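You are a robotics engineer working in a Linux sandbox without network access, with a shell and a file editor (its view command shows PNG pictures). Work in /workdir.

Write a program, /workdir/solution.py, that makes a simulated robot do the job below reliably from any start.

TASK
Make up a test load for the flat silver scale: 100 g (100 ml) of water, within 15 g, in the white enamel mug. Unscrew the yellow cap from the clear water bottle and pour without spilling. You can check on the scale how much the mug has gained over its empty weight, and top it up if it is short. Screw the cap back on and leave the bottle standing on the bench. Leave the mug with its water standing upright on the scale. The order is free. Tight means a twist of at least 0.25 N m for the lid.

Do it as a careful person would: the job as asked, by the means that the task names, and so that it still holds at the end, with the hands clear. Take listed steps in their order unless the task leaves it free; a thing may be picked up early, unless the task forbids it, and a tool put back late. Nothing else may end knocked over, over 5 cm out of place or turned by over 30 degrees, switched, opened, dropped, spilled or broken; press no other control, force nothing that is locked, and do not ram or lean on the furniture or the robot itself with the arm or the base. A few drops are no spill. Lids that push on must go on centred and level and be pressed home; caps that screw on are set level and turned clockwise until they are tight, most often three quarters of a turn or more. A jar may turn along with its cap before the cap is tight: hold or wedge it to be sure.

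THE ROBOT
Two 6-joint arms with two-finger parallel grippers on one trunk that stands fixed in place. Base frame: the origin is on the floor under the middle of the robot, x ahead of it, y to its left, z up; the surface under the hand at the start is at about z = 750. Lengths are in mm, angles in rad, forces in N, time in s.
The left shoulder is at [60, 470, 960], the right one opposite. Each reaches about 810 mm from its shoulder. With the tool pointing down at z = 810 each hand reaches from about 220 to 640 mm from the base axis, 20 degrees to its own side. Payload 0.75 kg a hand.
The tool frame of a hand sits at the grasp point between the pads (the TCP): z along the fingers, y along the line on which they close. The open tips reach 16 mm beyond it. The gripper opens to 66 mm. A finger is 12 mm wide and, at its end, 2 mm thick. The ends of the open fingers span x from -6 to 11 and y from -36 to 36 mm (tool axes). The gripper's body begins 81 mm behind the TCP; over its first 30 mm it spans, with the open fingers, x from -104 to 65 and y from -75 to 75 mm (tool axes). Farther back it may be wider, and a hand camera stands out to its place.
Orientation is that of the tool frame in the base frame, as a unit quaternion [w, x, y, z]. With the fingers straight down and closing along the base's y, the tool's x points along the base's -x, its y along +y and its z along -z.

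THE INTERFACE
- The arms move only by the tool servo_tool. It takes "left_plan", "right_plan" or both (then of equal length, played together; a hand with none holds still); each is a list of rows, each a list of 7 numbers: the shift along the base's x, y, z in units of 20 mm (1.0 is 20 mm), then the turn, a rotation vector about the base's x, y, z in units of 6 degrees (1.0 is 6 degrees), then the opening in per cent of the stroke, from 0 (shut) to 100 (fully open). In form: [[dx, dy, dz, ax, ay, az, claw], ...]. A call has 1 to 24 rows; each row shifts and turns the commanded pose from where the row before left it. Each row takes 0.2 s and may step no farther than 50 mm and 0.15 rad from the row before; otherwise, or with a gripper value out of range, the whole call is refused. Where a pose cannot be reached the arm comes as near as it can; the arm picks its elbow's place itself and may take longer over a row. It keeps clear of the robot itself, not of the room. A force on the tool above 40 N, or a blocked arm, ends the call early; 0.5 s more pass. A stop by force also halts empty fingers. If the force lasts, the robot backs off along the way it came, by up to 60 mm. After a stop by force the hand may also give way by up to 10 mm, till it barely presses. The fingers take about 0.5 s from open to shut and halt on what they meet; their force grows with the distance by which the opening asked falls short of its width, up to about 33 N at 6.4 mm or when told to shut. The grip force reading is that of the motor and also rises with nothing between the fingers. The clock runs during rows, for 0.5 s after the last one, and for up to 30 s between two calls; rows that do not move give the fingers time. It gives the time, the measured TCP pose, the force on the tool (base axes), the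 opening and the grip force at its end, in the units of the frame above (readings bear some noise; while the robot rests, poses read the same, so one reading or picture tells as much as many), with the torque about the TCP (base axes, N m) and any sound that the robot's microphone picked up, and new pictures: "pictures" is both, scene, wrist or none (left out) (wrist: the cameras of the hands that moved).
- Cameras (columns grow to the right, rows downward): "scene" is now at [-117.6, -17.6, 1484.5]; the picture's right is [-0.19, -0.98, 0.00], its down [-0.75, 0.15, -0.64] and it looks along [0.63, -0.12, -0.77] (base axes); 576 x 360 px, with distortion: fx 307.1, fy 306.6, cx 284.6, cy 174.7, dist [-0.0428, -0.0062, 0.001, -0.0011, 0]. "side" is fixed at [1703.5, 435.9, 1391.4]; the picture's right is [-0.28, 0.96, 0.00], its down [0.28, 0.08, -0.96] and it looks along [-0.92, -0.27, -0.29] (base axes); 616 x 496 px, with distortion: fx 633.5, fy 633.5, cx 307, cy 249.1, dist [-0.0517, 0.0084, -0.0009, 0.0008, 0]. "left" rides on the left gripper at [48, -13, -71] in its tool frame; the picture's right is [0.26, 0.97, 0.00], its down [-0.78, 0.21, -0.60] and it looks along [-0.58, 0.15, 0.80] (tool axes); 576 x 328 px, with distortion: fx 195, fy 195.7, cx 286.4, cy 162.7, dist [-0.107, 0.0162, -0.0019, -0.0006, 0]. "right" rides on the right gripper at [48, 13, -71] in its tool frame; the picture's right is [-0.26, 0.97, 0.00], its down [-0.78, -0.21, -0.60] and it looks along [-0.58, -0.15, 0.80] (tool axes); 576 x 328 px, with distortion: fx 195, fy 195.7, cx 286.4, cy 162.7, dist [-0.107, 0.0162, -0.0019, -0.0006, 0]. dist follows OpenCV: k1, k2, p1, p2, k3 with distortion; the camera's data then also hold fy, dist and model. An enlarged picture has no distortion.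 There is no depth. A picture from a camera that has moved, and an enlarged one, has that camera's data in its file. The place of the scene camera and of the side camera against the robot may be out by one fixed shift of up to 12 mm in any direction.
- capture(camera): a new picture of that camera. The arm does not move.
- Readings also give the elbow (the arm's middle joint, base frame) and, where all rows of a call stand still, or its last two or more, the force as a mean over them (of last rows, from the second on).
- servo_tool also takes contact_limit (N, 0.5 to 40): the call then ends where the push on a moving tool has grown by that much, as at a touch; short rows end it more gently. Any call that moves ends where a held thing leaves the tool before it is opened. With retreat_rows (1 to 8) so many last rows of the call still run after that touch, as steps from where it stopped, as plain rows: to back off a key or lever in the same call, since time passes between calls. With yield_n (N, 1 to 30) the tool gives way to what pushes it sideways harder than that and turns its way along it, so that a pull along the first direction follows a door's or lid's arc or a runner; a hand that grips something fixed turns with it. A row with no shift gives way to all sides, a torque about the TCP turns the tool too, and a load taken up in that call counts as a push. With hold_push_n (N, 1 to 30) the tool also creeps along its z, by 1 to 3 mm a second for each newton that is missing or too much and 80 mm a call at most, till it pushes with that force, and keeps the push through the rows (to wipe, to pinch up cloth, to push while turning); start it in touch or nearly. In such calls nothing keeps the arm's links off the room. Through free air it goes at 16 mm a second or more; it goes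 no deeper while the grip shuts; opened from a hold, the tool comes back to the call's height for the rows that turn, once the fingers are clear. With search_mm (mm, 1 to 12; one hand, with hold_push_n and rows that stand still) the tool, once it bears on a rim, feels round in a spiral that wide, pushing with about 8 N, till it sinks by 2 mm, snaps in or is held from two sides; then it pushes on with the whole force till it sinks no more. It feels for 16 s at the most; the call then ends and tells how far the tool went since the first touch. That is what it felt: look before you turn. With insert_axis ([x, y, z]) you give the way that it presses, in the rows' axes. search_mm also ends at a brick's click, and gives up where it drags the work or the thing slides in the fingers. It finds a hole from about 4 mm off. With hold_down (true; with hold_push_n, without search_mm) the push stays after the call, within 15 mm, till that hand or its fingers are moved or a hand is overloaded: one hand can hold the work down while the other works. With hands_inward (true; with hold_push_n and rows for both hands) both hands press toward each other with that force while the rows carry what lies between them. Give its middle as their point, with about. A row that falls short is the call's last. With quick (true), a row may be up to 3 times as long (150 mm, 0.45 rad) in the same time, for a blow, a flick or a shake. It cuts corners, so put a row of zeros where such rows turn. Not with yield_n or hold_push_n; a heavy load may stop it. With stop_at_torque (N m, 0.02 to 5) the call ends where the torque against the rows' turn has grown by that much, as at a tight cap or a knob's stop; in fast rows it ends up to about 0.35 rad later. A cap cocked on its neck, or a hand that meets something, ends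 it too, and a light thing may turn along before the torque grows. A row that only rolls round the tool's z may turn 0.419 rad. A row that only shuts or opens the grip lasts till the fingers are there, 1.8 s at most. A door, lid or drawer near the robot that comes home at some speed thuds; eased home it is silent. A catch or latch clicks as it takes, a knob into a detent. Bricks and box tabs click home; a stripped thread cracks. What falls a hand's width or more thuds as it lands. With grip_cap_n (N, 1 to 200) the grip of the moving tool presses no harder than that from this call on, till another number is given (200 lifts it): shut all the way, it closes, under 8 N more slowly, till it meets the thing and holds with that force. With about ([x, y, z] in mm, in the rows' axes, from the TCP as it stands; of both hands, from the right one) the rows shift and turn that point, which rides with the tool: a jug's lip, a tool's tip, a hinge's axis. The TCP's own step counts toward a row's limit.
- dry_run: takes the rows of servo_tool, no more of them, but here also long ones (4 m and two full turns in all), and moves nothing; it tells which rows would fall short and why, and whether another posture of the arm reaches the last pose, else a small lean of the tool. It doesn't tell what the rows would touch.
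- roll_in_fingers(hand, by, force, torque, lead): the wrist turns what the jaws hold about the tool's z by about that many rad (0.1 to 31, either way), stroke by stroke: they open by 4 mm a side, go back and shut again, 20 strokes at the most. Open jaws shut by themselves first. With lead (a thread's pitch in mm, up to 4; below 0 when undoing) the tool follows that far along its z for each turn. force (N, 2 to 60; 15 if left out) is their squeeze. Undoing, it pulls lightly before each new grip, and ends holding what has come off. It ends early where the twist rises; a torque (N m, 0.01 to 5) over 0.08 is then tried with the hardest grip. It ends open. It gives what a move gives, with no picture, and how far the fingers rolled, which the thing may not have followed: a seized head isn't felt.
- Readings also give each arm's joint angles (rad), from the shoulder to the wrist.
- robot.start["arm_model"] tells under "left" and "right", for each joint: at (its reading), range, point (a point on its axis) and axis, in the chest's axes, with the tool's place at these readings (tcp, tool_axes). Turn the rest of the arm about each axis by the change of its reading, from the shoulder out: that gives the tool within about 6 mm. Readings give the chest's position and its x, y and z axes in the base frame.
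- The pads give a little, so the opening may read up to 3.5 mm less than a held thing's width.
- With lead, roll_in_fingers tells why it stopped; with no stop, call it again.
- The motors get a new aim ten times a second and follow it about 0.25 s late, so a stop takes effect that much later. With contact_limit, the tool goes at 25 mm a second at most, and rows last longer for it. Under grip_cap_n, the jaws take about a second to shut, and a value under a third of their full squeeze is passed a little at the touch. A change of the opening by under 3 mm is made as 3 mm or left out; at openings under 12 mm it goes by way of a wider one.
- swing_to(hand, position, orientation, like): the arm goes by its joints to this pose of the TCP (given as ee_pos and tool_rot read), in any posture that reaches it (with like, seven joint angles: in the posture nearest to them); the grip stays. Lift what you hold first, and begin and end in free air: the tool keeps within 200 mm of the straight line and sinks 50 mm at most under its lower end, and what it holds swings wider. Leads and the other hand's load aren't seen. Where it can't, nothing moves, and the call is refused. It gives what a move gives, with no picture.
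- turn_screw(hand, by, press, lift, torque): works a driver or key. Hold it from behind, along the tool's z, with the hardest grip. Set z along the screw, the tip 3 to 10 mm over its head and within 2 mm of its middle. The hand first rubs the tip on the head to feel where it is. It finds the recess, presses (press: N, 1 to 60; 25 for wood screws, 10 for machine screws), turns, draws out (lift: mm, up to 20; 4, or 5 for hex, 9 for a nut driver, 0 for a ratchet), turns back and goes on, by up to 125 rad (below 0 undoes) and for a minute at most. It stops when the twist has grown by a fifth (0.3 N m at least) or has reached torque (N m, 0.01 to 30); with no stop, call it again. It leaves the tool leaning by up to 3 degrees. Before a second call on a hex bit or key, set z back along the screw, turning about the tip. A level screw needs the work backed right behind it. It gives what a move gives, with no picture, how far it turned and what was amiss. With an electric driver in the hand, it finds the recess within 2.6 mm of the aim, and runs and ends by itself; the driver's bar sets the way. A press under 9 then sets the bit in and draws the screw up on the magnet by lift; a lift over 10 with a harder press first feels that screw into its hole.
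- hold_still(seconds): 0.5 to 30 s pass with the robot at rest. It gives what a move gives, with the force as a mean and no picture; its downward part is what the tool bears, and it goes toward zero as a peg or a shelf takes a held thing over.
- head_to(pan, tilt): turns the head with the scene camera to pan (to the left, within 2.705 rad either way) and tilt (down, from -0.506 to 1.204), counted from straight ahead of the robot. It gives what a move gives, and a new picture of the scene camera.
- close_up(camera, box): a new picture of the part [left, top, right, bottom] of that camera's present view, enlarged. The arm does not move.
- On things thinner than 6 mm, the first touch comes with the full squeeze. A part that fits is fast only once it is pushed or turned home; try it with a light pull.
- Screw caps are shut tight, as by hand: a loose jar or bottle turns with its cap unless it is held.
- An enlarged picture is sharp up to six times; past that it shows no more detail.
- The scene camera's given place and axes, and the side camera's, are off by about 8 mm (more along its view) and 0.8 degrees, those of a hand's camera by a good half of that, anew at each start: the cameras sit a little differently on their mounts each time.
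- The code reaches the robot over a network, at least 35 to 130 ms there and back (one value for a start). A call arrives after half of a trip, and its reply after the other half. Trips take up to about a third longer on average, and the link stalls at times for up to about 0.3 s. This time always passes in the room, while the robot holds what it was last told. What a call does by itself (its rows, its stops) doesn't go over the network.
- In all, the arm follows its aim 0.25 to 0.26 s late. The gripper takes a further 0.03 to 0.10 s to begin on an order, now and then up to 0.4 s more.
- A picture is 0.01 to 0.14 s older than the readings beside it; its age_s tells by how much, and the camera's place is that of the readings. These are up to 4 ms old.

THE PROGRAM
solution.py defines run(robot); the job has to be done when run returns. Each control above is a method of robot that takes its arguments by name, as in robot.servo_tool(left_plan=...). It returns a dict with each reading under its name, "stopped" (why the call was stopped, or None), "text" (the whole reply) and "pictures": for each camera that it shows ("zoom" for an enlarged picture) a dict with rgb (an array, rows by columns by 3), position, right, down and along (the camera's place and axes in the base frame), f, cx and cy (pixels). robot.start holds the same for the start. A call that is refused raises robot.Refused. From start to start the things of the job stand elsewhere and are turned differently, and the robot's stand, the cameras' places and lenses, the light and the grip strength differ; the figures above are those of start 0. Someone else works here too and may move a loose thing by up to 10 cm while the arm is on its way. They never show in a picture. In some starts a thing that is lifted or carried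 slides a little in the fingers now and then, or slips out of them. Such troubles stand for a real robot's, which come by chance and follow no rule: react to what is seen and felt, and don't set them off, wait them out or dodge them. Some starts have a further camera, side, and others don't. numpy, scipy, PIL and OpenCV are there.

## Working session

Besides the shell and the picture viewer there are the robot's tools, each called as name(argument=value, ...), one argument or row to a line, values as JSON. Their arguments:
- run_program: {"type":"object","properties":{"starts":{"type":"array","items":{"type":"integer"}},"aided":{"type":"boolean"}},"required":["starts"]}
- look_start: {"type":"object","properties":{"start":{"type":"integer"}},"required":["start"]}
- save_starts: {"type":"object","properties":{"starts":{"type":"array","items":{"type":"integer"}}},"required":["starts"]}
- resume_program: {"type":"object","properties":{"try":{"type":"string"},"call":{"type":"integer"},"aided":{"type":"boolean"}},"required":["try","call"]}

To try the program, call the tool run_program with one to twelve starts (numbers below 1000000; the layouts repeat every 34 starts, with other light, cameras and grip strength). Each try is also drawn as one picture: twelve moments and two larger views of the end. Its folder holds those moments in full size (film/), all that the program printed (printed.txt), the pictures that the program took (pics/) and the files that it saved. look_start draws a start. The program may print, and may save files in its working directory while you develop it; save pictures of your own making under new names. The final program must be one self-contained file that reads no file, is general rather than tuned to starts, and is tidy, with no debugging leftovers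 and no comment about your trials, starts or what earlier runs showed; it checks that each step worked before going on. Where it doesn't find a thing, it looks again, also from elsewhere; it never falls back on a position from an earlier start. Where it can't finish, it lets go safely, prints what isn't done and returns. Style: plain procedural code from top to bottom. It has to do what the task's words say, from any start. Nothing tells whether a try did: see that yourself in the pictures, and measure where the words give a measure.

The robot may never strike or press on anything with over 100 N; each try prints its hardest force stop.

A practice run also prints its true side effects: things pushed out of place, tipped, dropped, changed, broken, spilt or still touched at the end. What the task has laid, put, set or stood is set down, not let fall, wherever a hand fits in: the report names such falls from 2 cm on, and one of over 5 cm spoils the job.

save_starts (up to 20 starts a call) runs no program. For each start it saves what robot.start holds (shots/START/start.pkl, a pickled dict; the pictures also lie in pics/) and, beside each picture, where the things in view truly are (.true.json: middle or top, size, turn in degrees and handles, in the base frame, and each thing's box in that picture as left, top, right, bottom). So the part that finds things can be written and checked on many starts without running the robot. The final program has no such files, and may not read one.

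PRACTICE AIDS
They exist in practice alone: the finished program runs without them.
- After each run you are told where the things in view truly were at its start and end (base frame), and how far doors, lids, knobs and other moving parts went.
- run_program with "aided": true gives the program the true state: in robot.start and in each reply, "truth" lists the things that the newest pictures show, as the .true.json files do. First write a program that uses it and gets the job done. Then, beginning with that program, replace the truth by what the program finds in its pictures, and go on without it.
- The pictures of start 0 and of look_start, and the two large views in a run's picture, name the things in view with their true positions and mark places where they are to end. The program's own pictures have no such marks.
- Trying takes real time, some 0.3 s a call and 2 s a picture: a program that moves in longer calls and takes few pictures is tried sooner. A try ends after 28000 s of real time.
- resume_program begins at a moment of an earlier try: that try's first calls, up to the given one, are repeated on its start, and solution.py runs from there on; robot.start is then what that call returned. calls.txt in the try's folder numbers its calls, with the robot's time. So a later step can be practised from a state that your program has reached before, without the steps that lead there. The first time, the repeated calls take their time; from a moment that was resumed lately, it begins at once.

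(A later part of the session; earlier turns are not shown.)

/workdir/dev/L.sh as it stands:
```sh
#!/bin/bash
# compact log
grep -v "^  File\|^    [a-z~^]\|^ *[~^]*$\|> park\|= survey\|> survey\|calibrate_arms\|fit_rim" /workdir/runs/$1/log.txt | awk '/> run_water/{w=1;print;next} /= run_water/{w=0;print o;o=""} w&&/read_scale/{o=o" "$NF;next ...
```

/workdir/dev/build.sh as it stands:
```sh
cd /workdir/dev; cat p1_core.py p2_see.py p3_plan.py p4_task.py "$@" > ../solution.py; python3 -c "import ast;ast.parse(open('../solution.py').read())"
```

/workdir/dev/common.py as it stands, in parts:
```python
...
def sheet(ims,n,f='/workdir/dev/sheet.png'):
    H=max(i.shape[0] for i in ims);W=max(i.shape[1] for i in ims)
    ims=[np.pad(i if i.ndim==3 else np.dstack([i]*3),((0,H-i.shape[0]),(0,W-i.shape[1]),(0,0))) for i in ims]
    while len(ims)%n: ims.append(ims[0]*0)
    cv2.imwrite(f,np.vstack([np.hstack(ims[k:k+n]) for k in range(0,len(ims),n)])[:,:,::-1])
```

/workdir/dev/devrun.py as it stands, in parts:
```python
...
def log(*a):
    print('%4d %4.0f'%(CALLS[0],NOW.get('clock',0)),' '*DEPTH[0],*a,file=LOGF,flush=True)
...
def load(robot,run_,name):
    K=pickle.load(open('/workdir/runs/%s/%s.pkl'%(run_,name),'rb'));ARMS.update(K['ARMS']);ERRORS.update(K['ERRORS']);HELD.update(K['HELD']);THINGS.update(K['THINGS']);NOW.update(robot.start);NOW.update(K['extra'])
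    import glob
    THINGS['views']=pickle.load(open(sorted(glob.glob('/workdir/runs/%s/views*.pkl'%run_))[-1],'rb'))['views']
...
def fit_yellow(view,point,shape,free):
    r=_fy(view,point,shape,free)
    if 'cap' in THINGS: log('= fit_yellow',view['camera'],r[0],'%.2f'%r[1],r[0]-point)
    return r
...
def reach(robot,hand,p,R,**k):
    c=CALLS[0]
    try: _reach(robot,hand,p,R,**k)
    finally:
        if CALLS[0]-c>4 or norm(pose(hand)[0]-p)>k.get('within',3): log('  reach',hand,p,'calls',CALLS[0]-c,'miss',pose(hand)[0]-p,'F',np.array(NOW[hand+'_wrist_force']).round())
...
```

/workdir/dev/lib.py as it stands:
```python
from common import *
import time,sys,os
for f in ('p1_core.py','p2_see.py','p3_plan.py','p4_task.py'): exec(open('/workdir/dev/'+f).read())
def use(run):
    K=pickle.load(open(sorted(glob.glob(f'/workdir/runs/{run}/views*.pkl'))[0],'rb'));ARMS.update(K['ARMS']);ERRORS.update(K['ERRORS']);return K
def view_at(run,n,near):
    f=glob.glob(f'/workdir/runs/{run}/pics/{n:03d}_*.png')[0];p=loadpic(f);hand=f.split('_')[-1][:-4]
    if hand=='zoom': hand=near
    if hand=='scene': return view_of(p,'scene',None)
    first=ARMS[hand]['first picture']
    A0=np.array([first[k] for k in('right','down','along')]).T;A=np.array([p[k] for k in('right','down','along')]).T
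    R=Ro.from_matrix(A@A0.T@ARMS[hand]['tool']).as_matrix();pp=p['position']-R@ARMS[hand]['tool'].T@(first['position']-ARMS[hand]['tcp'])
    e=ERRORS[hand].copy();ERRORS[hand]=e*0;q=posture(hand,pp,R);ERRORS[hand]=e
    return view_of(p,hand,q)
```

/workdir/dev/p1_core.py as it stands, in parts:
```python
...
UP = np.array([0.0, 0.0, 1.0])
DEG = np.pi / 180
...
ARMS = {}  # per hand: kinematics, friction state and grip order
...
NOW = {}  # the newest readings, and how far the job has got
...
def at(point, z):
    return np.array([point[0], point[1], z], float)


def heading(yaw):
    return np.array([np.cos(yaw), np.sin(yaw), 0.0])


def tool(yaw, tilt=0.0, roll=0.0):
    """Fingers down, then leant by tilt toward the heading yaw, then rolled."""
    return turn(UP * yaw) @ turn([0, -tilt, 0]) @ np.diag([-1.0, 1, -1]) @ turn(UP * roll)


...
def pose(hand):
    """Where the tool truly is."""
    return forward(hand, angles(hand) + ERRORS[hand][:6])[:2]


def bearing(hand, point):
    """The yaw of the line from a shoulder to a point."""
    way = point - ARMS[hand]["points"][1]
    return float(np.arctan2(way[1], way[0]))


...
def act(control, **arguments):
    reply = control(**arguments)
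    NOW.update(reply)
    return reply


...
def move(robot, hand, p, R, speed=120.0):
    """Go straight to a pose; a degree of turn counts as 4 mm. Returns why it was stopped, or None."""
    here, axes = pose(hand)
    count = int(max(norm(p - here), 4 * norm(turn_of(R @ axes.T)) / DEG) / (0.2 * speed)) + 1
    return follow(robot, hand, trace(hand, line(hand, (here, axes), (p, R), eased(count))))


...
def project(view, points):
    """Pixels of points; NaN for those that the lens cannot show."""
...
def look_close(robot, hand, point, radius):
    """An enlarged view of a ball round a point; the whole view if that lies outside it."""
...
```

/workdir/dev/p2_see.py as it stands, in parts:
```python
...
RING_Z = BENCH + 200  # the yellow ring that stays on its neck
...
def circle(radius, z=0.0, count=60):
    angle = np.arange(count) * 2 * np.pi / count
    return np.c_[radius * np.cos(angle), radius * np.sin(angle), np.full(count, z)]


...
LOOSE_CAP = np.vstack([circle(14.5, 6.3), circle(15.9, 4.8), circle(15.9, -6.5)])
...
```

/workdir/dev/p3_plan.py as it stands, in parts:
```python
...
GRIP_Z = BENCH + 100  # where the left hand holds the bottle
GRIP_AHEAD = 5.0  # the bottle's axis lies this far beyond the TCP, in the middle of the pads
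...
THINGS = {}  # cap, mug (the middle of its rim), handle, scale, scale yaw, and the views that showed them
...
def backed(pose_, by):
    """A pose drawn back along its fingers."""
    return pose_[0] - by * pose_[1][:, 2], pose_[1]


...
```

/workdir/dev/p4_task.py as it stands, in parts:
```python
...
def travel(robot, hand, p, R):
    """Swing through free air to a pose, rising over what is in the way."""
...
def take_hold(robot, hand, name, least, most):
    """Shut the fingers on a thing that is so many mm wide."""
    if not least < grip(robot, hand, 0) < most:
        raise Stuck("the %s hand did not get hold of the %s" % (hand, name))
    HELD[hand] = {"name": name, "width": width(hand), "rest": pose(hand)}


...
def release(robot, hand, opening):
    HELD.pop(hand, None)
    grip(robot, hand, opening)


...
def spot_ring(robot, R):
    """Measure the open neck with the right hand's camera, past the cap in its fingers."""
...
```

resume_program(
  try="022_start22",
  call=260,
)

```text
start 22: the program ran to its end; ended at 387 s after 114 calls; force stops 0; side effects: bottle is still touched; bottle/cap is still touched; picture: runs/024_start22/film.png
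truly, at the start (base frame, mm): water bottle middle [511.0, -20.0, 856.0], turned 61.0 degrees; enamel mug middle [559.0, 126.0, 790.0], turned -40.0 degrees; fruit scale pan top [577.0, 300.0, 768.0], turned -90.0 degrees; fitted sleeve middle [494.0, -705.0, 782.0], its own corners [[438.0, -692.0, 783.0], [444.0, -738.0, 773.0], [549.0, -736.0, 775.0], [545.0, -671.0, 792.0]], 100% lying open; large sleeved mango middle [494.0, -705.0, 782.0], turned 6.0 degrees; lid middle [511.0, -20.0, 960.0], turned 61.0 degrees; fruit scale tare button middle [473.0, 245.0, 769.0], slid to -0.0 (shut 0.0, open 2.0); small sleeved mango middle [686.0, -708.0, 777.0], turned -172.0 degrees; large green mango middle [671.0, -594.0, 781.0], turned 9.0 degrees; fitted sleeve middle [686.0, -709.0, 777.0], its own corners [[746.0, -723.0, 768.0], [742.0, -684.0, 779.0], [629.0, -699.0, 783.0], [635.0, -740.0, 774.0]], 90% lying open; fruit scale middle [559.0, 300.0, 759.0], turned -90.0 degrees; medium green mango middle [657.0, -491.0, 778.0], turned -12.0 degrees
truly, at the end (base frame, mm): water bottle middle [319.0, -101.0, 857.0], turned 83.0 degrees; enamel mug middle [589.0, 288.0, 808.0], turned -20.0 degrees; fruit scale pan top [577.0, 300.0, 768.0], turned -90.0 degrees; lid middle [323.0, -98.0, 1002.0], turned 33.0 degrees; foam sleeve middle [640.0, -184.0, 758.0], its own corners [[576.0, -160.0, 759.0], [580.0, -218.0, 760.0], [704.0, -209.0, 757.0], [700.0, -151.0, 760.0]], 100% lying open; fruit scale tare button middle [473.0, 245.0, 769.0], slid to -0.0 (shut 0.0, open 2.0); foam sleeve middle [660.0, -260.0, 770.0], its own corners [[610.0, -306.0, 773.0], [663.0, -328.0, 775.0], [711.0, -214.0, 766.0], [658.0, -192.0, 771.0]], 100% lying open; foam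 sleeve middle [665.0, -261.0, 757.0], its own corners [[604.0, -229.0, 760.0], [601.0, -287.0, 756.0], [726.0, -293.0, 760.0], [729.0, -235.0, 757.0]], 100% lying open; foam sleeve middle [645.0, -337.0, 758.0], its own corners [[588.0, -298.0, 757.0], [579.0, -355.0, 761.0], [702.0, -376.0, 758.0], [711.0, -318.0, 759.0]], 100% lying open
truly, parts that move: fruit scale tare button slides from 0 (shut) to 2 (open) mm: -0 at the start, -0 to -0 on the way, -0 at the end
```

```bash
cd /workdir/dev; ./L.sh 024_start22 200 | sed 's/\. / /g; s/\.\]/]/g' | cut -d' ' -f4- | sed -n 2,58p; grep -o "miss \[[^]]*\]" ../runs/024_start22/log.txt | tr -d '[]' | awk '{if($2*$2+$3*$3+$4*$4>16) print NR,$0}'
```

```text
0 1 want [-4 -39 23 1 -11 3] got [-5 -8 18 -2 -23 -2] lag [-0 -16 5 1 3 0] miss [3.5 2.9 -12.6] [13 19 4]
0 2 want [1 -31 5 3 12 5] got [-2 -30 0 0 10 10] lag [2 -16 5 2 3 -0] miss [2.6 -0 1.1] [11 16 2]
0 3 want [3 -1 5 3 2 -5] got [2 -2 3 5 2 -5] lag [2 -15 5 -0 3 -0] miss [0.3 0.2 1.1] [12 16 2]
0 4 want [1 1 2 -2 -0 -0] got [0 0 0 0 4 -3] lag [2 -14 5 -2 -2 0] miss [-0.1 -0.5 1.1] [9 11 -0]
0 5 want [1 1 2 -2 -4 3] got [2 0 7 -2 -4 1] lag [1 -13 0 -2 -3 0] miss [-1 -0.8 -1 ] [12 15 5]
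0 6 want [-1 1 -5 -0 -0 2] got [3 0 0 -5 -2 2] lag [-2 -12 -5 2 -1 0] miss [-1.1 -0.3 -1 ] [4 5 -2]
0 7 want [-4 1 -5 5 2 -0] got [0 -2 0 2 0 0] lag [-2 -8 -5 2 3 0] miss [-1.4 -0.1 -0.1] [3 5 -3]
0 8 want [-4 3 -5 3 2 -0] got [-5 0 -2 3 -1 0] lag [-0 13 -5 2 3 0] miss [0.3 -0.6 0.5] [-3 -4 -2]
0 9 want [1 3 -3 -0 3 -0] got [0 0 0 0 0 0] lag [1 16 -5 1 3 0] miss [0.3 -0.6 0.5] [-9 -10 -5]
0 10 want [1 3 -3 -0 3 -0] got [0 0 0 0 0 0] lag [2 16 -5 1 3 0] miss [0.3 -0.6 0.5] [-9 -13 -6]
0 11 want [1 3 -3 -0 3 -0] got [0 4 -7 4 7 0] lag [2 15 -1 -2 -1 0] miss [-0.1 0.2 0.8] [-11 -16 -7]
0 12 want [1 -1 4 -4 -4 -0] got [2 0 0 -5 -2 2] lag [1 14 5 -1 -3 -0] miss [0.2 0.5 0.8] [-2 -3 3]
0 13 want [-1 -1 4 1 -2 -2] got [0 0 4 0 -5 0] lag [0 13 5 -1 -0 -0] miss [0.2 0.5 -0.4] [5 5 7]
1 0 want [-1 -1 -33 1 36 -3] got [0 0 -26 0 33 -5] lag [-1 12 -5 0 3 0] miss [-0.9 -0.5 -2.6] [-10 -13 -8]
1 1 want [-1 -1 -7 1 3 2] got [0 0 -16 0 10 0] lag [-2 11 4 1 -3 0] miss [-0 0.7 2.2] [-11 -15 -6]
1 2 want [-1 -1 9 1 -7 2] got [0 0 0 0 -3 3] lag [-2 10 5 1 -3 -0] miss [0.3 1.2 2.2] [4 6 6]
1 3 want [-1 -1 9 1 -4 -1] got [-2 0 11 0 -9 0] lag [-1 9 3 2 2 -0] miss [0.7 0.2 -1.1] [6 8 6]
1 4 want [1 -1 -2 1 5 -1] got [0 0 -2 0 7 0] lag [-0 8 -5 2 1 -0] miss [0.1 -0.6 -0.5] [-10 -13 -9]
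1 5 want [1 -1 -0 1 -2 -1] got [-2 2 -2 5 0 -2] lag [2 5 -3 -2 -3 0] miss [0.4 -0.1 -0.8] [-6 -7 -3]
1 6 want [3 -3 2 -4 -2 1] got [2 -2 0 -4 -5 2] lag [2 -15 5 -2 -0 -0] miss [0.8 0.7 0.1] [10 12 3]
1 7 want [1 -1 2 -0 3 -1] got [0 0 0 -1 9 0] lag [2 -16 5 -1 -3 -0] miss [-0.1 -0.9 0.1] [0 0 -6]
1 8 want [1 -1 2 1 -6 -1] got [0 0 2 0 -9 0] lag [2 -16 5 -1 -0 -0] miss [0.7 0.2 -0.5] [12 16 4]
1 9 want [1 -1 -0 1 3 -1] got [0 0 0 0 0 0] lag [2 -16 5 0 3 -0] miss [0.7 0.2 -0.5] [13 17 5]
1 10 want [1 -1 -0 1 3 -1] got [3 0 0 0 9 -2] lag [-1 -16 5 1 -3 0] miss [-1.4 -0.4 -0.5] [4 4 -3]
1 11 want [-2 -1 -0 1 -6 1] got [-1 -2 0 1 -6 0] lag [-2 -15 5 0 -3 0] miss [-0.6 0.3 0.4] [9 14 3]
1 12 want [-1 1 -0 -0 -0 1] got [0 0 2 0 0 0] lag [-2 -14 3 0 -3 0] miss [-0.8 -0 -0.2] [8 12 3]
1 13 want [-1 1 -2 -0 -0 1] got [-2 0 -2 0 0 0] lag [-1 -13 -5 -0 -3 0] miss [0.1 -0.2 0.4] [-3 -3 -8]
2 0 want [-0 6 25 -0 -31 1] got [-2 0 26 -1 -31 -1] lag [1 16 4 0 -3 0] miss [0.6 -0.9 2.6] [2 4 7]
2 1 want [2 6 -1 1 0 2] got [0 7 2 0 -2 0] lag [2 15 1 1 -0 0] miss [0.7 -0.8 -1.2] [2 3 6]
2 2 want [2 -1 -3 1 2 2] got [4 2 0 0 0 3] lag [-1 13 -5 2 3 -0] miss [-0.7 0.4 -2.1] [-7 -10 -3]
2 3 want [-2 -3 -3 1 2 -1] got [-4 2 -4 5 5 0] lag [0 -7 -4 -2 0 -0] miss [-0.1 -0.1 -1.8] [-5 -5 -6]
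2 4 want [2 -5 1 -4 -3 -1] got [2 -2 -2 -5 0 2] lag [1 -16 -1 -1 -3 -0] miss [0.2 0.1 -0.3] [-4 -6 -9]
2 5 want [-0 -3 3 1 -3 -3] got [0 0 2 0 -5 -5] lag [1 -16 5 -1 -1 0] miss [0.5 0.6 -0.9] [13 17 5]
2 6 want [-0 -3 1 1 2 2] got [0 -2 2 0 0 0] lag [1 -16 4 0 3 0] miss [0.2 0.1 -0.6] [8 10 -1]
2 7 want [-0 -1 -1 1 2 2] got [2 0 0 0 4 1] lag [-1 -16 3 1 1 0] miss [-1 0 -0.6] [7 9 -2]
2 8 want [-2 -1 -1 1 -2 1] got [0 0 0 1 0 4] lag [-2 -16 2 0 -3 -0] miss [-1.1 0.1 -0.6] [6 8 -0]
2 9 want [-2 -1 -1 -0 -2 -3] got [-2 0 0 0 0 -2] lag [-2 -16 1 0 -3 -0] miss [-0.4 -0.4 -0.6] [4 7 -3]
2 10 want [-0 -1 -1 -0 -2 -1] got [0 -2 -2 0 0 0] lag [-2 -15 2 -0 -3 -0] miss [-0.2 -0.1 0.9] [-3 -4 -9]
2 11 want [-0 1 1 -0 -2 -1] got [0 0 0 0 1 0] lag [-2 -13 3 -1 -3 -0] miss [-0.3 -0.2 0.9] [-2 -3 -8]
2 12 want [-0 1 1 -0 -3 -1] got [-2 0 -2 0 0 -2] lag [0 -12 5 -1 -3 0] miss [0.7 -0.4 1.5] [-1 0 -5]
2 13 want [2 1 3 -0 -3 1] got [0 0 0 0 -8 -5] lag [2 -10 5 -1 2 0] miss [1.7 0.9 1.6] [10 13 2]
3 0 want [1 1 -30 -0 39 5] got [0 0 -26 0 33 0] lag [2 -9 -5 -1 3 0] miss [0.5 -0.2 -0.7] [-2 -4 -9]
3 1 want [1 1 -4 -0 6 5] got [0 0 -7 2 7 7] lag [2 -8 -2 -2 2 -0] miss [0.2 0.2 1.4] [-4 -6 -8]
3 2 want [1 1 3 -2 -1 -2] got [2 -1 0 -2 -2 2] lag [1 -6 5 -2 2 -0] miss [0 0.8 1.9] [8 10 3]
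3 3 want [-1 2 3 -0 1 -4] got [2 0 4 -5 0 -2] lag [-2 10 4 2 3 -0] miss [-0.4 0 0.7] [6 9 7]
3 4 want [-3 2 -1 5 1 -2] got [0 0 2 4 0 -2] lag [-2 16 1 2 3 -0] miss [-1.3 0.1 0.1] [-1 -1 3]
3 5 want [-3 2 -3 1 1 -0] got [-2 1 -2 0 2 0] lag [-2 16 -5 2 2 -0] miss [-0.5 -0.3 0.2] [-11 -14 -8]
3 6 want [-1 1 -1 1 -1 -0] got [-2 2 -2 0 2 -1] lag [-0 15 -4 2 -2 0] miss [0.3 -0.8 -0.1] [-12 -16 -7]
3 7 want [1 -1 1 1 -3 1] got [0 0 0 0 0 0] lag [1 15 -3 2 -3 0] miss [0.3 -0.8 -0.1] [-9 -12 -4]
3 8 want [1 -1 1 1 -3 1] got [0 2 -2 7 -2 -2] lag [2 12 -1 -2 -3 0] miss [-0.3 0.8 -0.4] [-7 -8 -2]
3 9 want [1 -3 3 -6 -1 3] got [-2 0 0 -2 -5 0] lag [2 -7 5 -2 1 0] miss [1.3 0.8 -0.4] [8 9 4]
3 10 want [3 -3 3 -4 4 3] got [6 -2 2 -9 -2 5] lag [-1 -16 5 2 3 -0] miss [0.5 1.3 -0.1] [10 12 1]
3 11 want [-3 -1 1 5 6 -2] got [0 0 0 0 3 0] lag [-2 -16 5 2 3 -0] miss [0.2 0.8 -0.1] [10 14 3]
3 12 want [-3 -1 1 5 3 -2] got [-2 0 2 4 2 -2] lag [-2 -16 4 2 3 -0] miss [-0.2 0.1 -0.7] [11 17 4]
3 13 want [-1 -1 -1 1 1 -0] got [0 0 2 0 0 0] lag [-2 -16 1 2 3 -0] miss [-0.5 -0.3 -1.3] [12 17 4]
4 0 want [-2 5 22 1 -30 -1] got [-4 0 38 5 -35 -5] lag [1 16 -5 -2 2 0] miss [-1.4 -2.4 -2.6] [6 8 6]
4 1 want [2 5 -16 -4 5 4] got [0 0 -2 0 4 0] lag [2 16 -5 -2 3 0] miss [-1.6 -2.7 -2 ] [-10 -14 -8]
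1 miss   1.2   4.3 -10.9
2 miss   3.5   2.9 -12.6
```

```bash
cd /workdir/dev; cat > x1.py <<'E'

def resume(robot):
    load(robot,'022_start22','screw_on_260')
    release(robot, "left", 66)
    R = tool(bearing("right", THINGS["cap"]), 0, -156 * DEG)
    travel(robot, "right", THINGS["cap"] + 50 * UP - 34 * R[:, 0], R)
    spot_ring(robot, R)
    reach(robot, "left", *backed((at(THINGS["cap"], GRIP_Z), pose("left")[1]), GRIP_AHEAD), speed=30, within=2)
    take_hold(robot, "left", "bottle", 50, 64)
    for d in [(0,0),(2.5,0),(0,2.5),(-2.5,0),(0,-2.5),(3,3),(-3,-3)]:
        spot_ring(robot, R)
        p, axes = pose("right")
        guess = p + 4 * axes[:, 2]
        cap, share = fit_yellow(look_close(robot, "right", guess, 26), guess, LOOSE_CAP, np.eye(3))
        goal = THINGS["cap"] + 2.4 * UP - R @ axes.T @ (cap - p)
        g=goal+np.r_[d,0]
        reach(robot, "right", g + 28 * UP, R, speed=50)
        reach(robot, "right", g + 14 * UP, R, speed=40, within=1.5)
        log('d',d,'above',pose('right')[0]-goal)
        r=act(robot.servo_tool,right_plan=[[0,0,0,0,0,0,0]]*3,hold_push_n=8,search_mm=4)
        ARMS['right']['lag']*=0
        log('after',pose('right')[0]-goal,np.array(NOW['right_wrist_force']).round(),r['stopped'],r['text'][:400].replace('\n',' / '))
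        robot.capture(camera='scene')
        reach(robot, "right", pose("right")[0] + 35 * UP, R, speed=40, within=8)
E
sh build.sh devrun.py x1.py
```

```text
(no output)
```

resume_program(
  try="022_start22",
  call=260,
  aided=true,
)

```text
start 22: the program ran to its end; ended at 476 s after 114 calls; force stops 4, the hardest at 41 N; side effects: bottle is still touched; bottle/cap is still touched; bottle does not stay where it was left; picture: runs/025_start22/film.png
truly, at the start (base frame, mm): water bottle middle [511.0, -20.0, 856.0], turned 61.0 degrees; enamel mug middle [559.0, 126.0, 790.0], turned -40.0 degrees; fruit scale pan top [577.0, 300.0, 768.0], turned -90.0 degrees; fitted sleeve middle [494.0, -705.0, 782.0], its own corners [[438.0, -692.0, 783.0], [444.0, -738.0, 773.0], [549.0, -736.0, 775.0], [545.0, -671.0, 792.0]], 100% lying open; large sleeved mango middle [494.0, -705.0, 782.0], turned 6.0 degrees; lid middle [511.0, -20.0, 960.0], turned 61.0 degrees; fruit scale tare button middle [473.0, 245.0, 769.0], slid to -0.0 (shut 0.0, open 2.0); small sleeved mango middle [686.0, -708.0, 777.0], turned -172.0 degrees; large green mango middle [671.0, -594.0, 781.0], turned 9.0 degrees; fitted sleeve middle [686.0, -709.0, 777.0], its own corners [[746.0, -723.0, 768.0], [742.0, -684.0, 779.0], [629.0, -699.0, 783.0], [635.0, -740.0, 774.0]], 90% lying open; fruit scale middle [559.0, 300.0, 759.0], turned -90.0 degrees; medium green mango middle [657.0, -491.0, 778.0], turned -12.0 degrees
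truly, at the end (base frame, mm): water bottle middle [320.0, -105.0, 887.0], turned 86.0 degrees; enamel mug middle [589.0, 288.0, 808.0], turned -20.0 degrees; fruit scale pan top [577.0, 300.0, 768.0], turned -90.0 degrees; lid middle [287.0, -117.0, 1003.0], turned 31.0 degrees; foam sleeve middle [640.0, -184.0, 758.0], its own corners [[576.0, -160.0, 759.0], [580.0, -218.0, 760.0], [704.0, -209.0, 757.0], [700.0, -151.0, 760.0]], 100% lying open; foam sleeve middle [660.0, -260.0, 770.0], its own corners [[610.0, -306.0, 773.0], [663.0, -328.0, 775.0], [711.0, -214.0, 766.0], [658.0, -192.0, 771.0]], 100% lying open; fruit scale tare button middle [473.0, 245.0, 769.0], slid to -0.0 (shut 0.0, open 2.0); foam sleeve middle [665.0, -261.0, 757.0], its own corners [[604.0, -229.0, 760.0], [601.0, -287.0, 756.0], [726.0, -293.0, 760.0], [729.0, -235.0, 757.0]], 100% lying open; foam sleeve middle [645.0, -337.0, 758.0], its own corners [[588.0, -298.0, 757.0], [579.0, -355.0, 761.0], [702.0, -376.0, 758.0], [711.0, -318.0, 759.0]], 100% lying open
truly, parts that move: fruit scale tare button slides from 0 (shut) to 2 (open) mm: -0 at the start, -0 to -0 on the way, -0 at the end
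y", line 1435, in resume
    spot_ring(robot, R)
    ~~~~~~~~~^^^^^^^^^^
  File "solution.py", line 1366, in g
    try: r=f(*a,**k)
           ~^^^^^^^^
  File "solution.py", line 1106, in spot_ring
    raise Stuck("the bottle's neck was not found")
<run_path>.Stuck: the bottle's neck was not found
```

```bash
cd /workdir/dev; ./L.sh 025_start22 420 | grep -v "spot_ring\|fit_yellow" | head -50
```

```text
 0 0 TRUTH bottle [319 -99 857] y82 t0 | mug [589 288 808] y-20 t0 | lid [306 -399 1079] y-162 t3
 1 293 = release left 66 -> None @[323.9 -92.2 849. ] w66.0 F[1. -2. -1.] T0.06
 7 302 TRUTH lid [290 -113 1000] y33 t0
 7 302 = fit_ring .. [326. -100.2 950. ] -> ([326. -101.4 950. ] 0.67) 
 9 304 = take_hold left bottle 50 64 -> None @[325. -97.5 850.1] w58.7 F[-6. 10. 9.] T0.14
 12 305 TRUTH lid [289 -115 1000] y33 t1
 12 305 = fit_ring .. [326. -101.4 950. ] -> ([326.7 -101.9 950. ] 0.61) 
 17 309 d (0, 0) above [0.2 -0.3 13.3]
 18 327 after [-0.7 -2.1 2. ] [0. -4. 17.] None clock: 327.1 / left_ee_pos: [325.3, -98.2, 839.2] / left_tool_rot: [0.546, 0.444, 0.562, -0.435] / left_wrist_force: [-1.5, 2.4, 4.5] / left_mean force: [-2.27, 3.88, 5.66] / left_ft_torque: [0.19, -0.08, 0.02] / left_grip_width: 58.7 / left_grip_force: 32.1 / left_joint angles: [1.038, 0.908, 0.0, 1.669, -0.363, -1.009, 0.195] / left_elbow: [198.9, 235.0, 1098.1] / rig
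 19 327 TRUTH bottle [318 -101 857] y83 t1 | lid [317 -102 963] y32 t1
 25 333 TRUTH lid [289 -117 1000] y32 t3
 25 333 = fit_ring .. [326.7 -101.9 950. ] -> ([324.5 -103.4 950. ] 0.61) 
 30 338 d (2.5, 0) above [2.4 0.2 13.5]
 31 355 after [1.1 0. 1.4] [-2. -8. 14.] None clock: 355.1 / left_ee_pos: [324.7, -98.6, 839.0] / left_tool_rot: [0.544, 0.441, 0.563, -0.439] / left_wrist_force: [-2.2, 2.7, 3.8] / left_mean force: [-1.58, 1.87, 4.02] / left_ft_torque: [-0.08, -0.01, 0.14] / left_grip_width: 58.7 / left_grip_force: 31.9 / left_joint angles: [1.04, 0.909, 0.0, 1.667, -0.36, -1.011, 0.204] / left_elbow: [197.9, 233.8, 1097.0] / right_
 32 355 TRUTH lid [319 -101 965] y31 t12
 36 359 TRUTH lid [291 -115 1000] y32 t12
 36 359 = fit_ring .. [324.5 -103.4 950. ] -> ([324.8 -103.3 950. ] 0.64) 
 49 368 STOP stopped in row 1 (right hand): the force on the tool passed its limit at 40 N (the readings are from after the stop); the commanded pose is now the measured one
 53 374 reach right [322.2 -101.5 975.2] calls 14 miss [0.5 0.5 4.4] F [6. 6. 28.]
 53 374 d (0, 2.5) above [0.5 3. 18.4]
 54 374 STOP stopped in row 3 (right hand): it sank and bears again, or is held from two sides; the commanded pose is now the measured one
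 54 388 after [-0.9 -2. 9. ] [-2. -4. -1.] stopped in row 3 (right hand): it sank and bears again, or is held from two sides; the commanded pose is now the measured one clock: 388.2 / left_ee_pos: [324.2, -99.3, 839.0] / left_tool_rot: [0.543, 0.443, 0.563, -0.438] / left_wrist_force: [0.6, -0.8, 0.5] / left_mean force: [-0.42, 0.42, 0.02] / left_ft_torque: [0.44, 0.17, -0.01] / left_grip_width: 58.5 / left_grip_forc
 55 388 TRUTH lid [314 -103 970] y31 t3
 59 392 TRUTH lid [288 -117 1003] y32 t2
 59 392 = fit_ring .. [324.8 -103.3 950. ] -> ([324.2 -104.3 950. ] 0.60) 
 67 397 STOP stopped in row 1 (right hand): the force on the tool passed its limit at 40 N (the readings are from after the stop); the commanded pose is now the measured one
 75 405 STOP stopped in row 2 (right hand): the force on the tool passed its limit at 41 N (the readings are from after the stop); the commanded pose is now the measured one
 76 408 reach right [320.2 -104.9 974.7] calls 14 miss [1. 0.9 5.3] F [8. 11. 16.]
 76 408 d (-2.5, 0) above [-1.5 0.9 19.3]
 77 424 after [-0.6 2.8 19.3] [-10. -22. 11.] None clock: 424.2 / left_ee_pos: [323.6, -99.1, 838.9] / left_tool_rot: [0.541, 0.443, 0.562, -0.441] / left_wrist_force: [-0.8, 5.0, 0.8] / left_mean force: [-0.85, 1.21, 0.58] / left_ft_torque: [0.19, 0.2, 0.05] / left_grip_width: 58.5 / left_grip_force: 31.3 / left_joint angles: [1.04, 0.909, 0.0, 1.667, -0.368, -1.011, 0.209] / left_elbow: [197.9, 233.8, 1097.0] / rig
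 78 424 TRUTH bottle [316 -101 856] y84 t0 | lid [315 -99 980] y31 t2
 83 429 TRUTH lid [287 -118 1001] y32 t3
 83 429 = fit_ring .. [324.2 -104.3 950. ] -> ([323.1 -103.6 950. ] 0.57) 
 90 434 reach right [321.3 -107.2 974.2] calls 5 miss [-1. -0.6 -0.3] F [4. 8. -2.]
 90 434 d (0, -2.5) above [-1. -3.1 13.7]
 91 453 after [0.6 -2.1 1.6] [-8. -15. 14.] None clock: 452.9 / left_ee_pos: [322.6, -100.1, 839.2] / left_tool_rot: [0.542, 0.444, 0.561, -0.44] / left_wrist_force: [-0.8, 2.2, -0.2] / left_mean force: [-0.38, 0.4, 0.01] / left_ft_torque: [0.03, 0.21, -0.01] / left_grip_width: 58.5 / left_grip_force: 31.3 / left_joint angles: [1.042, 0.909, 0.0, 1.665, -0.368, -1.009, 0.204] / left_elbow: [197.9, 233.8, 1097.0] / ri
 92 453 TRUTH lid [315 -104 963] y31 t1
 96 457 STOP stopped in row 3 (right hand): the force on the tool passed its limit at 40 N (the readings are from after the stop); the commanded pose is now the measured one
 101 464 STOP stopped in row 3 (right hand): the arm was blocked; the commanded pose is now the measured one
 104 470 reach right [321.9 -106.7 996.8] calls 12 miss [-0. -1.8 -5.7] F [9. 6. -16.]
 109 474 TRUTH bottle [320 -106 888] y86 t3 | lid [287 -120 1000] y31 t3
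 109 474 = fit_ring .. [323.1 -103.6 950. ] -> ([317.2 -111. 950. ] 0.26) 
 112 475 TRUTH lid [288 -118 1003] y30 t3
 112 475 = fit_ring .. [323.1 -103.6 950. ] -> ([317.3 -100.9 950. ] 0.24) 
 114 476 = fit_ring .. [323.1 -103.6 950. ] -> ([318.1 -110.9 950. ] 0.26) 
 114 476 Traceback (most recent call last):
<run_path>.Stuck: the bottle's neck was not found
```

```bash
cd /workdir/dev; cat > t34.py <<'E'
import re,glob,numpy as np
np.set_printoptions(precision=1,suppress=True,linewidth=200)
V=lambda l:[np.array(x.split(),float) for x in re.findall(r'\[([-\d\. ]+)\]',l)]
for f in sorted(glob.glob('../runs/02[2-3]*/log.txt')):
    goal=None;on=False
    for l in open(f):
        if '> screw_on' in l: on=True
        if '> clear_hands' in l: on=False
        if not on: continue
        if 'fit_ring' in l: ring=V(l)[1];prev=V(l)[0];goal=None
        if 'fit_yellow' in l: d=V(l)[1]
        if 'reach right' in l and V(l)[0][2]<986: goal=V(l)[0]-[0,0,14];miss=V(l)[1]
        if '= seat_cap' in l:
            p=V(l)[0];g=ring-d+[0,0,16.4]
            print(f[8:-8].ljust(12),'ring',ring[:2],'cap',d,'miss',miss if goal is not None else '','goal-g',(goal-g) if goal is not None else '','end-g',p-g,'True' in l,'F',V(l)[1])
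        if '= tighten' in l: print(' '*60,'tight-ring',(V(l)[0]-ring)[:2],V(l)[1],l.split('->')[1][:13])
E
python3 t34.py
```

```text
022_start1   ring [317.2 -97.4] cap [ 2.1 -1.1  1.9] miss [0.1 0.4 0.2] goal-g [0. 0. 0.] end-g [1.1 2.2 6.3] False F [ 7. 12. 28.]
022_start1   ring [316.1 -97.3] cap [ 1.6 -0.6  2.1] miss [-0.   0.7  0.2] goal-g [0. 0. 0.] end-g [1.9 1.9 6.8] False F [10. 13. 30.]
022_start1   ring [315.4 -98.3] cap [ 1.9 -0.1  3.7] miss [0.6 0.2 0.3] goal-g [0. 0. 0.] end-g [0.7 1.6 1.8] True F [ 3.  1. 16.]
                                                             tight-ring [-1.2  0.3] [-2. -4. 13.]  (4.65 True) 
022_start10  ring [322.  -98.1] cap [ 0.5 -1.6 -2.4] miss [-0.5  0.5  0.2] goal-g [-0.1  0.1  0. ] end-g [ 1.2  1.6 10.7] False F [ 6. 10. 36.]
022_start10  ring [322.  -99.7] cap [-0.4 -1.5 -2.6] miss [ 0.5 -0.1 -0.2] goal-g [0. 0. 0.] end-g [1.1 0.4 0.9] True F [ 8.  8. 19.]
                                                             tight-ring [0.2 1.6] [ 1. -1. 16.]  (4.64 True) 
022_start12  ring [ 315.5 -105.5] cap [ 1.8 -0.5  1.6] miss [-0.5 -1.4  0.3] goal-g [0.  0.1 0. ] end-g [1.8 0.5 0.8] True F [ 5.  8. 22.]
                                                             tight-ring [0.5 0. ] [-2. -8. 11.]  (4.64 True) 
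022_start12  ring [ 321.  -109.5] cap [ 2.9 -0.2 -3.9] miss [ 0.4  0.5 -0.3] goal-g [0.  0.1 0. ] end-g [2.4 0.5 2.5] True F [ 6.  7. 21.]
                                                             tight-ring [ 0.1 -2.4] [ 2. -1. 19.]  (5.60 False)
                                                             tight-ring [ 0.  -0.2] [-1. -4. -0.]  (3.95 True) 
022_start13  ring [387.2 -95.1] cap [-1.6 -1.4 -2.5] miss [-0.4  0.5 -0. ] goal-g [ 0. -0.  0.] end-g [ 1.5 -0.9  1.6] True F [ 2.  2. 18.]
                                                             tight-ring [1.8 0.5] [ 2.  2. 18.]  (4.65 True) 
022_start2   ring [ 310.3 -103.7] cap [ 1.1 -0.3  0.4] miss [-0.5  0.5 -0.3] goal-g [0.1 0.  0. ] end-g [2.  0.1 0.6] True F [ 4.  3. 19.]
                                                             tight-ring [0.4 0.2] [ 6.  2. 17.]  (4.65 True) 
022_start21  ring [318.  -95.8] cap [ 1.   0.6 -0.7] miss [0.2 0.2 0.5] goal-g [ 0. -0.  0.] end-g [1.5 2.1 6.1] False F [ 5.  6. 30.]
022_start21  ring [317.4 -96.9] cap [ 1.   0.5 -0.9] miss [-0.4  0.3  0.2] goal-g [0. 0. 0.] end-g [0.6 1.  0.4] True F [ 5.  9. 19.]
                                                             tight-ring [ 1.  -1.9] [-0. -2. 12.]  (4.65 True) 
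022_start5   ring [319.2 -92.1] cap [2.3 0.2 1.9] miss [-0.4  0.3  0.3] goal-g [0. 0. 0.] end-g [ 2.1 -0.1  2.5] True F [ 9. 12. 21.]
                                                             tight-ring [-0.9 -2.7] [ 0. -3. 13.]  (4.65 True) 
022_start6   ring [318.9 -98.9] cap [ 0.2 -1.1 -5.6] miss  goal-g  end-g [ 1.4 -0.7  0.6] True F [ 6.  7. 18.]
                                                             tight-ring [ 1.4 -0.5] [ 0. -6. 15.]  (4.64 True) 
022_start7   ring [ 319.5 -103. ] cap [ 2.7 -0.4  1.7] miss [-0.1 -0.3  0.3] goal-g [0. 0. 0.] end-g [1.4 1.2 5.4] False F [ 6.  6. 28.]
022_start7   ring [ 320.  -103.8] cap [ 1.6 -0.   2.3] miss [-0.3 -0.2 -0.4] goal-g [0.1 0.1 0. ] end-g [1.4 0.6 0.3] True F [ 6.  6. 20.]
                                                             tight-ring [ 2.1 -0.6] [ 4.  2. 15.]  (4.64 True) 
022_start8   ring [343.9 -98.3] cap [-0.5 -0.4 -2.2] miss [-0.4  0.5  0.4] goal-g [-0.1 -0.   0. ] end-g [1.7 0.1 1.9] True F [ 7.  8. 18.]
                                                             tight-ring [0.8 0.8] [ 2.  1. 10.]  (5.05 True) 
022_start9   ring [ 305.  -103.1] cap [ 1.4 -0.5 -4.1] miss [-0.9  0.8  0.5] goal-g [0. 0. 0.] end-g [ 0.8  0.4 -0.5] True F [ 7.  9. 22.]
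                                                             tight-ring [-0.3  0.2] [ 4.  4. 18.]  (4.83 True) 
023_start22  ring [ 327.4 -101.8] cap [1.6 1.1 2.7] miss [-0.7  0.3  0.1] goal-g [ 0. -0.  0.] end-g [ 1.  -0.3  1.4] True F [ 8.  9. 20.]
                                                             tight-ring [ 0.3 -2.8] [ 6.  4. 17.]  (4.64 True) 
```

```bash
cd /workdir/dev; cat > x1.py <<'E'

def resume(robot):
    load(robot,'022_start22','screw_on_260')
    release(robot, "left", 66)
    R = tool(bearing("right", THINGS["cap"]), 0, -156 * DEG)
    travel(robot, "right", THINGS["cap"] + 50 * UP - 34 * R[:, 0], R)
    spot_ring(robot, R)
    reach(robot, "left", *backed((at(THINGS["cap"], GRIP_Z), pose("left")[1]), GRIP_AHEAD), speed=30, within=2)
    take_hold(robot, "left", "bottle", 50, 64)
    spot_ring(robot, R)
    old=at(THINGS['cap'],RING_Z);home=old + 52 * UP - 34 * R[:, 0];b=bearing('right',old)
    for k in range(2):
      for name,d in [('out',heading(b)),('in',-heading(b)),('ccw',heading(b+90*DEG)),('cw',-heading(b+90*DEG)),('up',UP),('down',-UP*.6)]:
        reach(robot,'right',home+20*d,R,speed=70,within=6)
        move(robot,'right',home,R,speed=70)
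        r=robot.capture(camera='scene');T={t['name']:np.array(t['centre']) for t in r['truth'] if 'centre' in t}
        v=look_close(robot,'right',old,45);ring,sh=globals()['fit_ring'](v,old)
        e=ring-old;l=T.get('lid',np.zeros(3))-pose('right')[0]
        log('from',name,'radial %.1f tang %.1f'%(e@heading(b),e@heading(b+90*DEG)),'pos',pose('right')[0]-home,'lid-hand radial %.1f tang %.1f z %.1f'%(l@heading(b),l@heading(b+90*DEG),l[2]))
    for h in (52,42,62):
      for back in (34,24,14,44):
        reach(robot,'right',old+h*UP-back*R[:,0],R,speed=70)
        v=look_close(robot,'right',old,45);ring,sh=globals()['fit_ring'](v,old);e=ring-old
        log('from h',h,back,'radial %.1f tang %.1f'%(e@heading(b),e@heading(b+90*DEG)),sh)
E
sh build.sh devrun.py x1.py
```

```text
(no output)
```

resume_program(
  try="022_start22",
  call=260,
  aided=true,
)

```text
start 22: the program ran to its end; ended at 345 s after 89 calls; force stops 0; side effects: bottle is still touched; bottle/cap is still touched; picture: runs/026_start22/film.png
truly, at the start (base frame, mm): water bottle middle [511.0, -20.0, 856.0], turned 61.0 degrees; enamel mug middle [559.0, 126.0, 790.0], turned -40.0 degrees; fruit scale pan top [577.0, 300.0, 768.0], turned -90.0 degrees; fitted sleeve middle [494.0, -705.0, 782.0], its own corners [[438.0, -692.0, 783.0], [444.0, -738.0, 773.0], [549.0, -736.0, 775.0], [545.0, -671.0, 792.0]], 100% lying open; large sleeved mango middle [494.0, -705.0, 782.0], turned 6.0 degrees; lid middle [511.0, -20.0, 960.0], turned 61.0 degrees; fruit scale tare button middle [473.0, 245.0, 769.0], slid to -0.0 (shut 0.0, open 2.0); small sleeved mango middle [686.0, -708.0, 777.0], turned -172.0 degrees; large green mango middle [671.0, -594.0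, 781.0], turned 9.0 degrees; fitted sleeve middle [686.0, -709.0, 777.0], its own corners [[746.0, -723.0, 768.0], [742.0, -684.0, 779.0], [629.0, -699.0, 783.0], [635.0, -740.0, 774.0]], 90% lying open; fruit scale middle [559.0, 300.0, 759.0], turned -90.0 degrees; medium green mango middle [657.0, -491.0, 778.0], turned -12.0 degrees
truly, at the end (base frame, mm): water bottle middle [320.0, -101.0, 857.0], turned 83.0 degrees; enamel mug middle [589.0, 288.0, 808.0], turned -20.0 degrees; fruit scale pan top [577.0, 300.0, 768.0], turned -90.0 degrees; lid middle [283.0, -120.0, 1010.0], turned 33.0 degrees; foam sleeve middle [640.0, -184.0, 758.0], its own corners [[576.0, -160.0, 759.0], [580.0, -218.0, 760.0], [704.0, -209.0, 757.0], [700.0, -151.0, 760.0]], 100% lying open; fruit scale tare button middle [473.0, 245.0, 769.0], slid to -0.0 (shut 0.0, open 2.0); foam sleeve middle [660.0, -260.0, 770.0], its own corners [[610.0, -306.0, 773.0], [663.0, -328.0, 775.0], [711.0, -214.0, 766.0], [658.0, -192.0, 771.0]], 100% lying open; foam sleeve middle [665.0, -261.0, 757.0], its own corners [[604.0, -229.0, 760.0], [601.0, -287.0, 756.0], [726.0, -293.0, 760.0], [729.0, -235.0, 757.0]], 100% lying open; foam sleeve middle [645.0, -337.0, 758.0], its own corners [[588.0, -298.0, 757.0], [579.0, -355.0, 761.0], [702.0, -376.0, 758.0], [711.0, -318.0, 759.0]], 100% lying open
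truly, parts that move: fruit scale tare button slides from 0 (shut) to 2 (open) mm: -0 at the start, -0 to -0 on the way, -0 at the end
```

```bash
cd /workdir/dev; ./L.sh 026_start22 420 | grep " from"
```

```text
 16 307 from out radial -0.4 tang -0.3 pos [3.2 2.3 2.4] lid-hand radial -1.4 tang 6.9 z -2.4
 20 309 from in radial -0.1 tang -0.2 pos [-1.3 -2.4 -2.9] lid-hand radial -2.0 tang 7.1 z -2.1
 24 311 from ccw radial -0.5 tang -0.7 pos [0. 3. 1.5] lid-hand radial -1.7 tang 7.7 z -2.5
 28 313 from cw radial -0.5 tang -0.3 pos [0.9 -1.5 1.4] lid-hand radial -2.0 tang 7.3 z -3.4
 32 315 from up radial -0.4 tang -0.7 pos [-0.6 0.1 2.4] lid-hand radial -1.4 tang 7.1 z -2.4
 36 317 from down radial -0.4 tang -0.4 pos [0.3 -1.4 -5. ] lid-hand radial -1.6 tang 8.2 z -2.0
 40 319 from out radial -0.4 tang -0.5 pos [1.6 1.3 1.7] lid-hand radial -1.7 tang 7.1 z -2.7
 44 321 from in radial -0.2 tang -0.4 pos [-1.1 -2.1 -1.6] lid-hand radial -1.6 tang 7.7 z -2.4
 48 323 from ccw radial -0.5 tang -0.8 pos [0.1 -1. -0.5] lid-hand radial -1.8 tang 7.8 z -2.5
 52 325 from cw radial -0.5 tang -0.6 pos [3.1 -1.2 0.3] lid-hand radial -1.6 tang 7.9 z -3.3
 56 327 from up radial -0.4 tang -0.8 pos [-1.9 0.8 4.1] lid-hand radial -1.8 tang 6.5 z -3.1
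 60 329 from down radial -0.3 tang -0.7 pos [0.6 -1.6 -5.3] lid-hand radial -1.8 tang 7.1 z -2.7
 62 330 from h 52 34 radial -0.3 tang -0.8 0.5833333333333334
 65 332 from h 52 24 radial -0.5 tang -0.4 0.625
 67 332 from h 52 14 radial -0.8 tang -0.8 0.5972222222222222
 70 334 from h 52 44 radial -0.1 tang -1.2 0.7222222222222222
 72 335 from h 42 34 radial -0.3 tang -0.6 0.5833333333333334
 74 336 from h 42 24 radial -0.4 tang -0.5 0.5694444444444444
 76 337 from h 42 14 radial -0.7 tang -0.6 0.5694444444444444
 79 339 from h 42 44 radial -0.1 tang -1.2 0.625
 82 341 from h 62 34 radial -0.6 tang -0.6 0.625
 84 342 from h 62 24 radial -0.6 tang -0.7 0.625
 86 343 from h 62 14 radial -1.0 tang -0.9 0.5833333333333334
 89 344 from h 62 44 radial -0.3 tang -1.4 0.7916666666666666
```

```bash
cd /workdir/dev; cat > t35.py <<'E'
from lib import *
ims=[]
for run in ('022_start7','022_start22','022_start21'):
  for f in sorted(glob.glob(f'../runs/{run}/neck*.pkl')):
    K=pickle.load(open(f,'rb'));p,R=K['pose'];row=[]
    for v in K['views']:
        im=v['rgb'].copy()
        c=circle(15.8,count=24)[:,[2,0,1]]+[-100,0,5]
        for u in project(v,p+c@R.T):
            if not np.isnan(u).any(): cv2.circle(im,tuple(np.round(u).astype(int)),1,(255,0,0),-1)
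        row.append(cv2.resize(im,(480,273),interpolation=cv2.INTER_AREA))
    ims.append(np.vstack(row))
sheet(ims[0:3:2]+ims[3:6:2]+ims[6:9],4) if 0 else sheet([ims[0],ims[2],ims[3],ims[5],ims[6],ims[7],ims[8],ims[1]],4)
E
python3 t35.py
```

```text
(no output)
```

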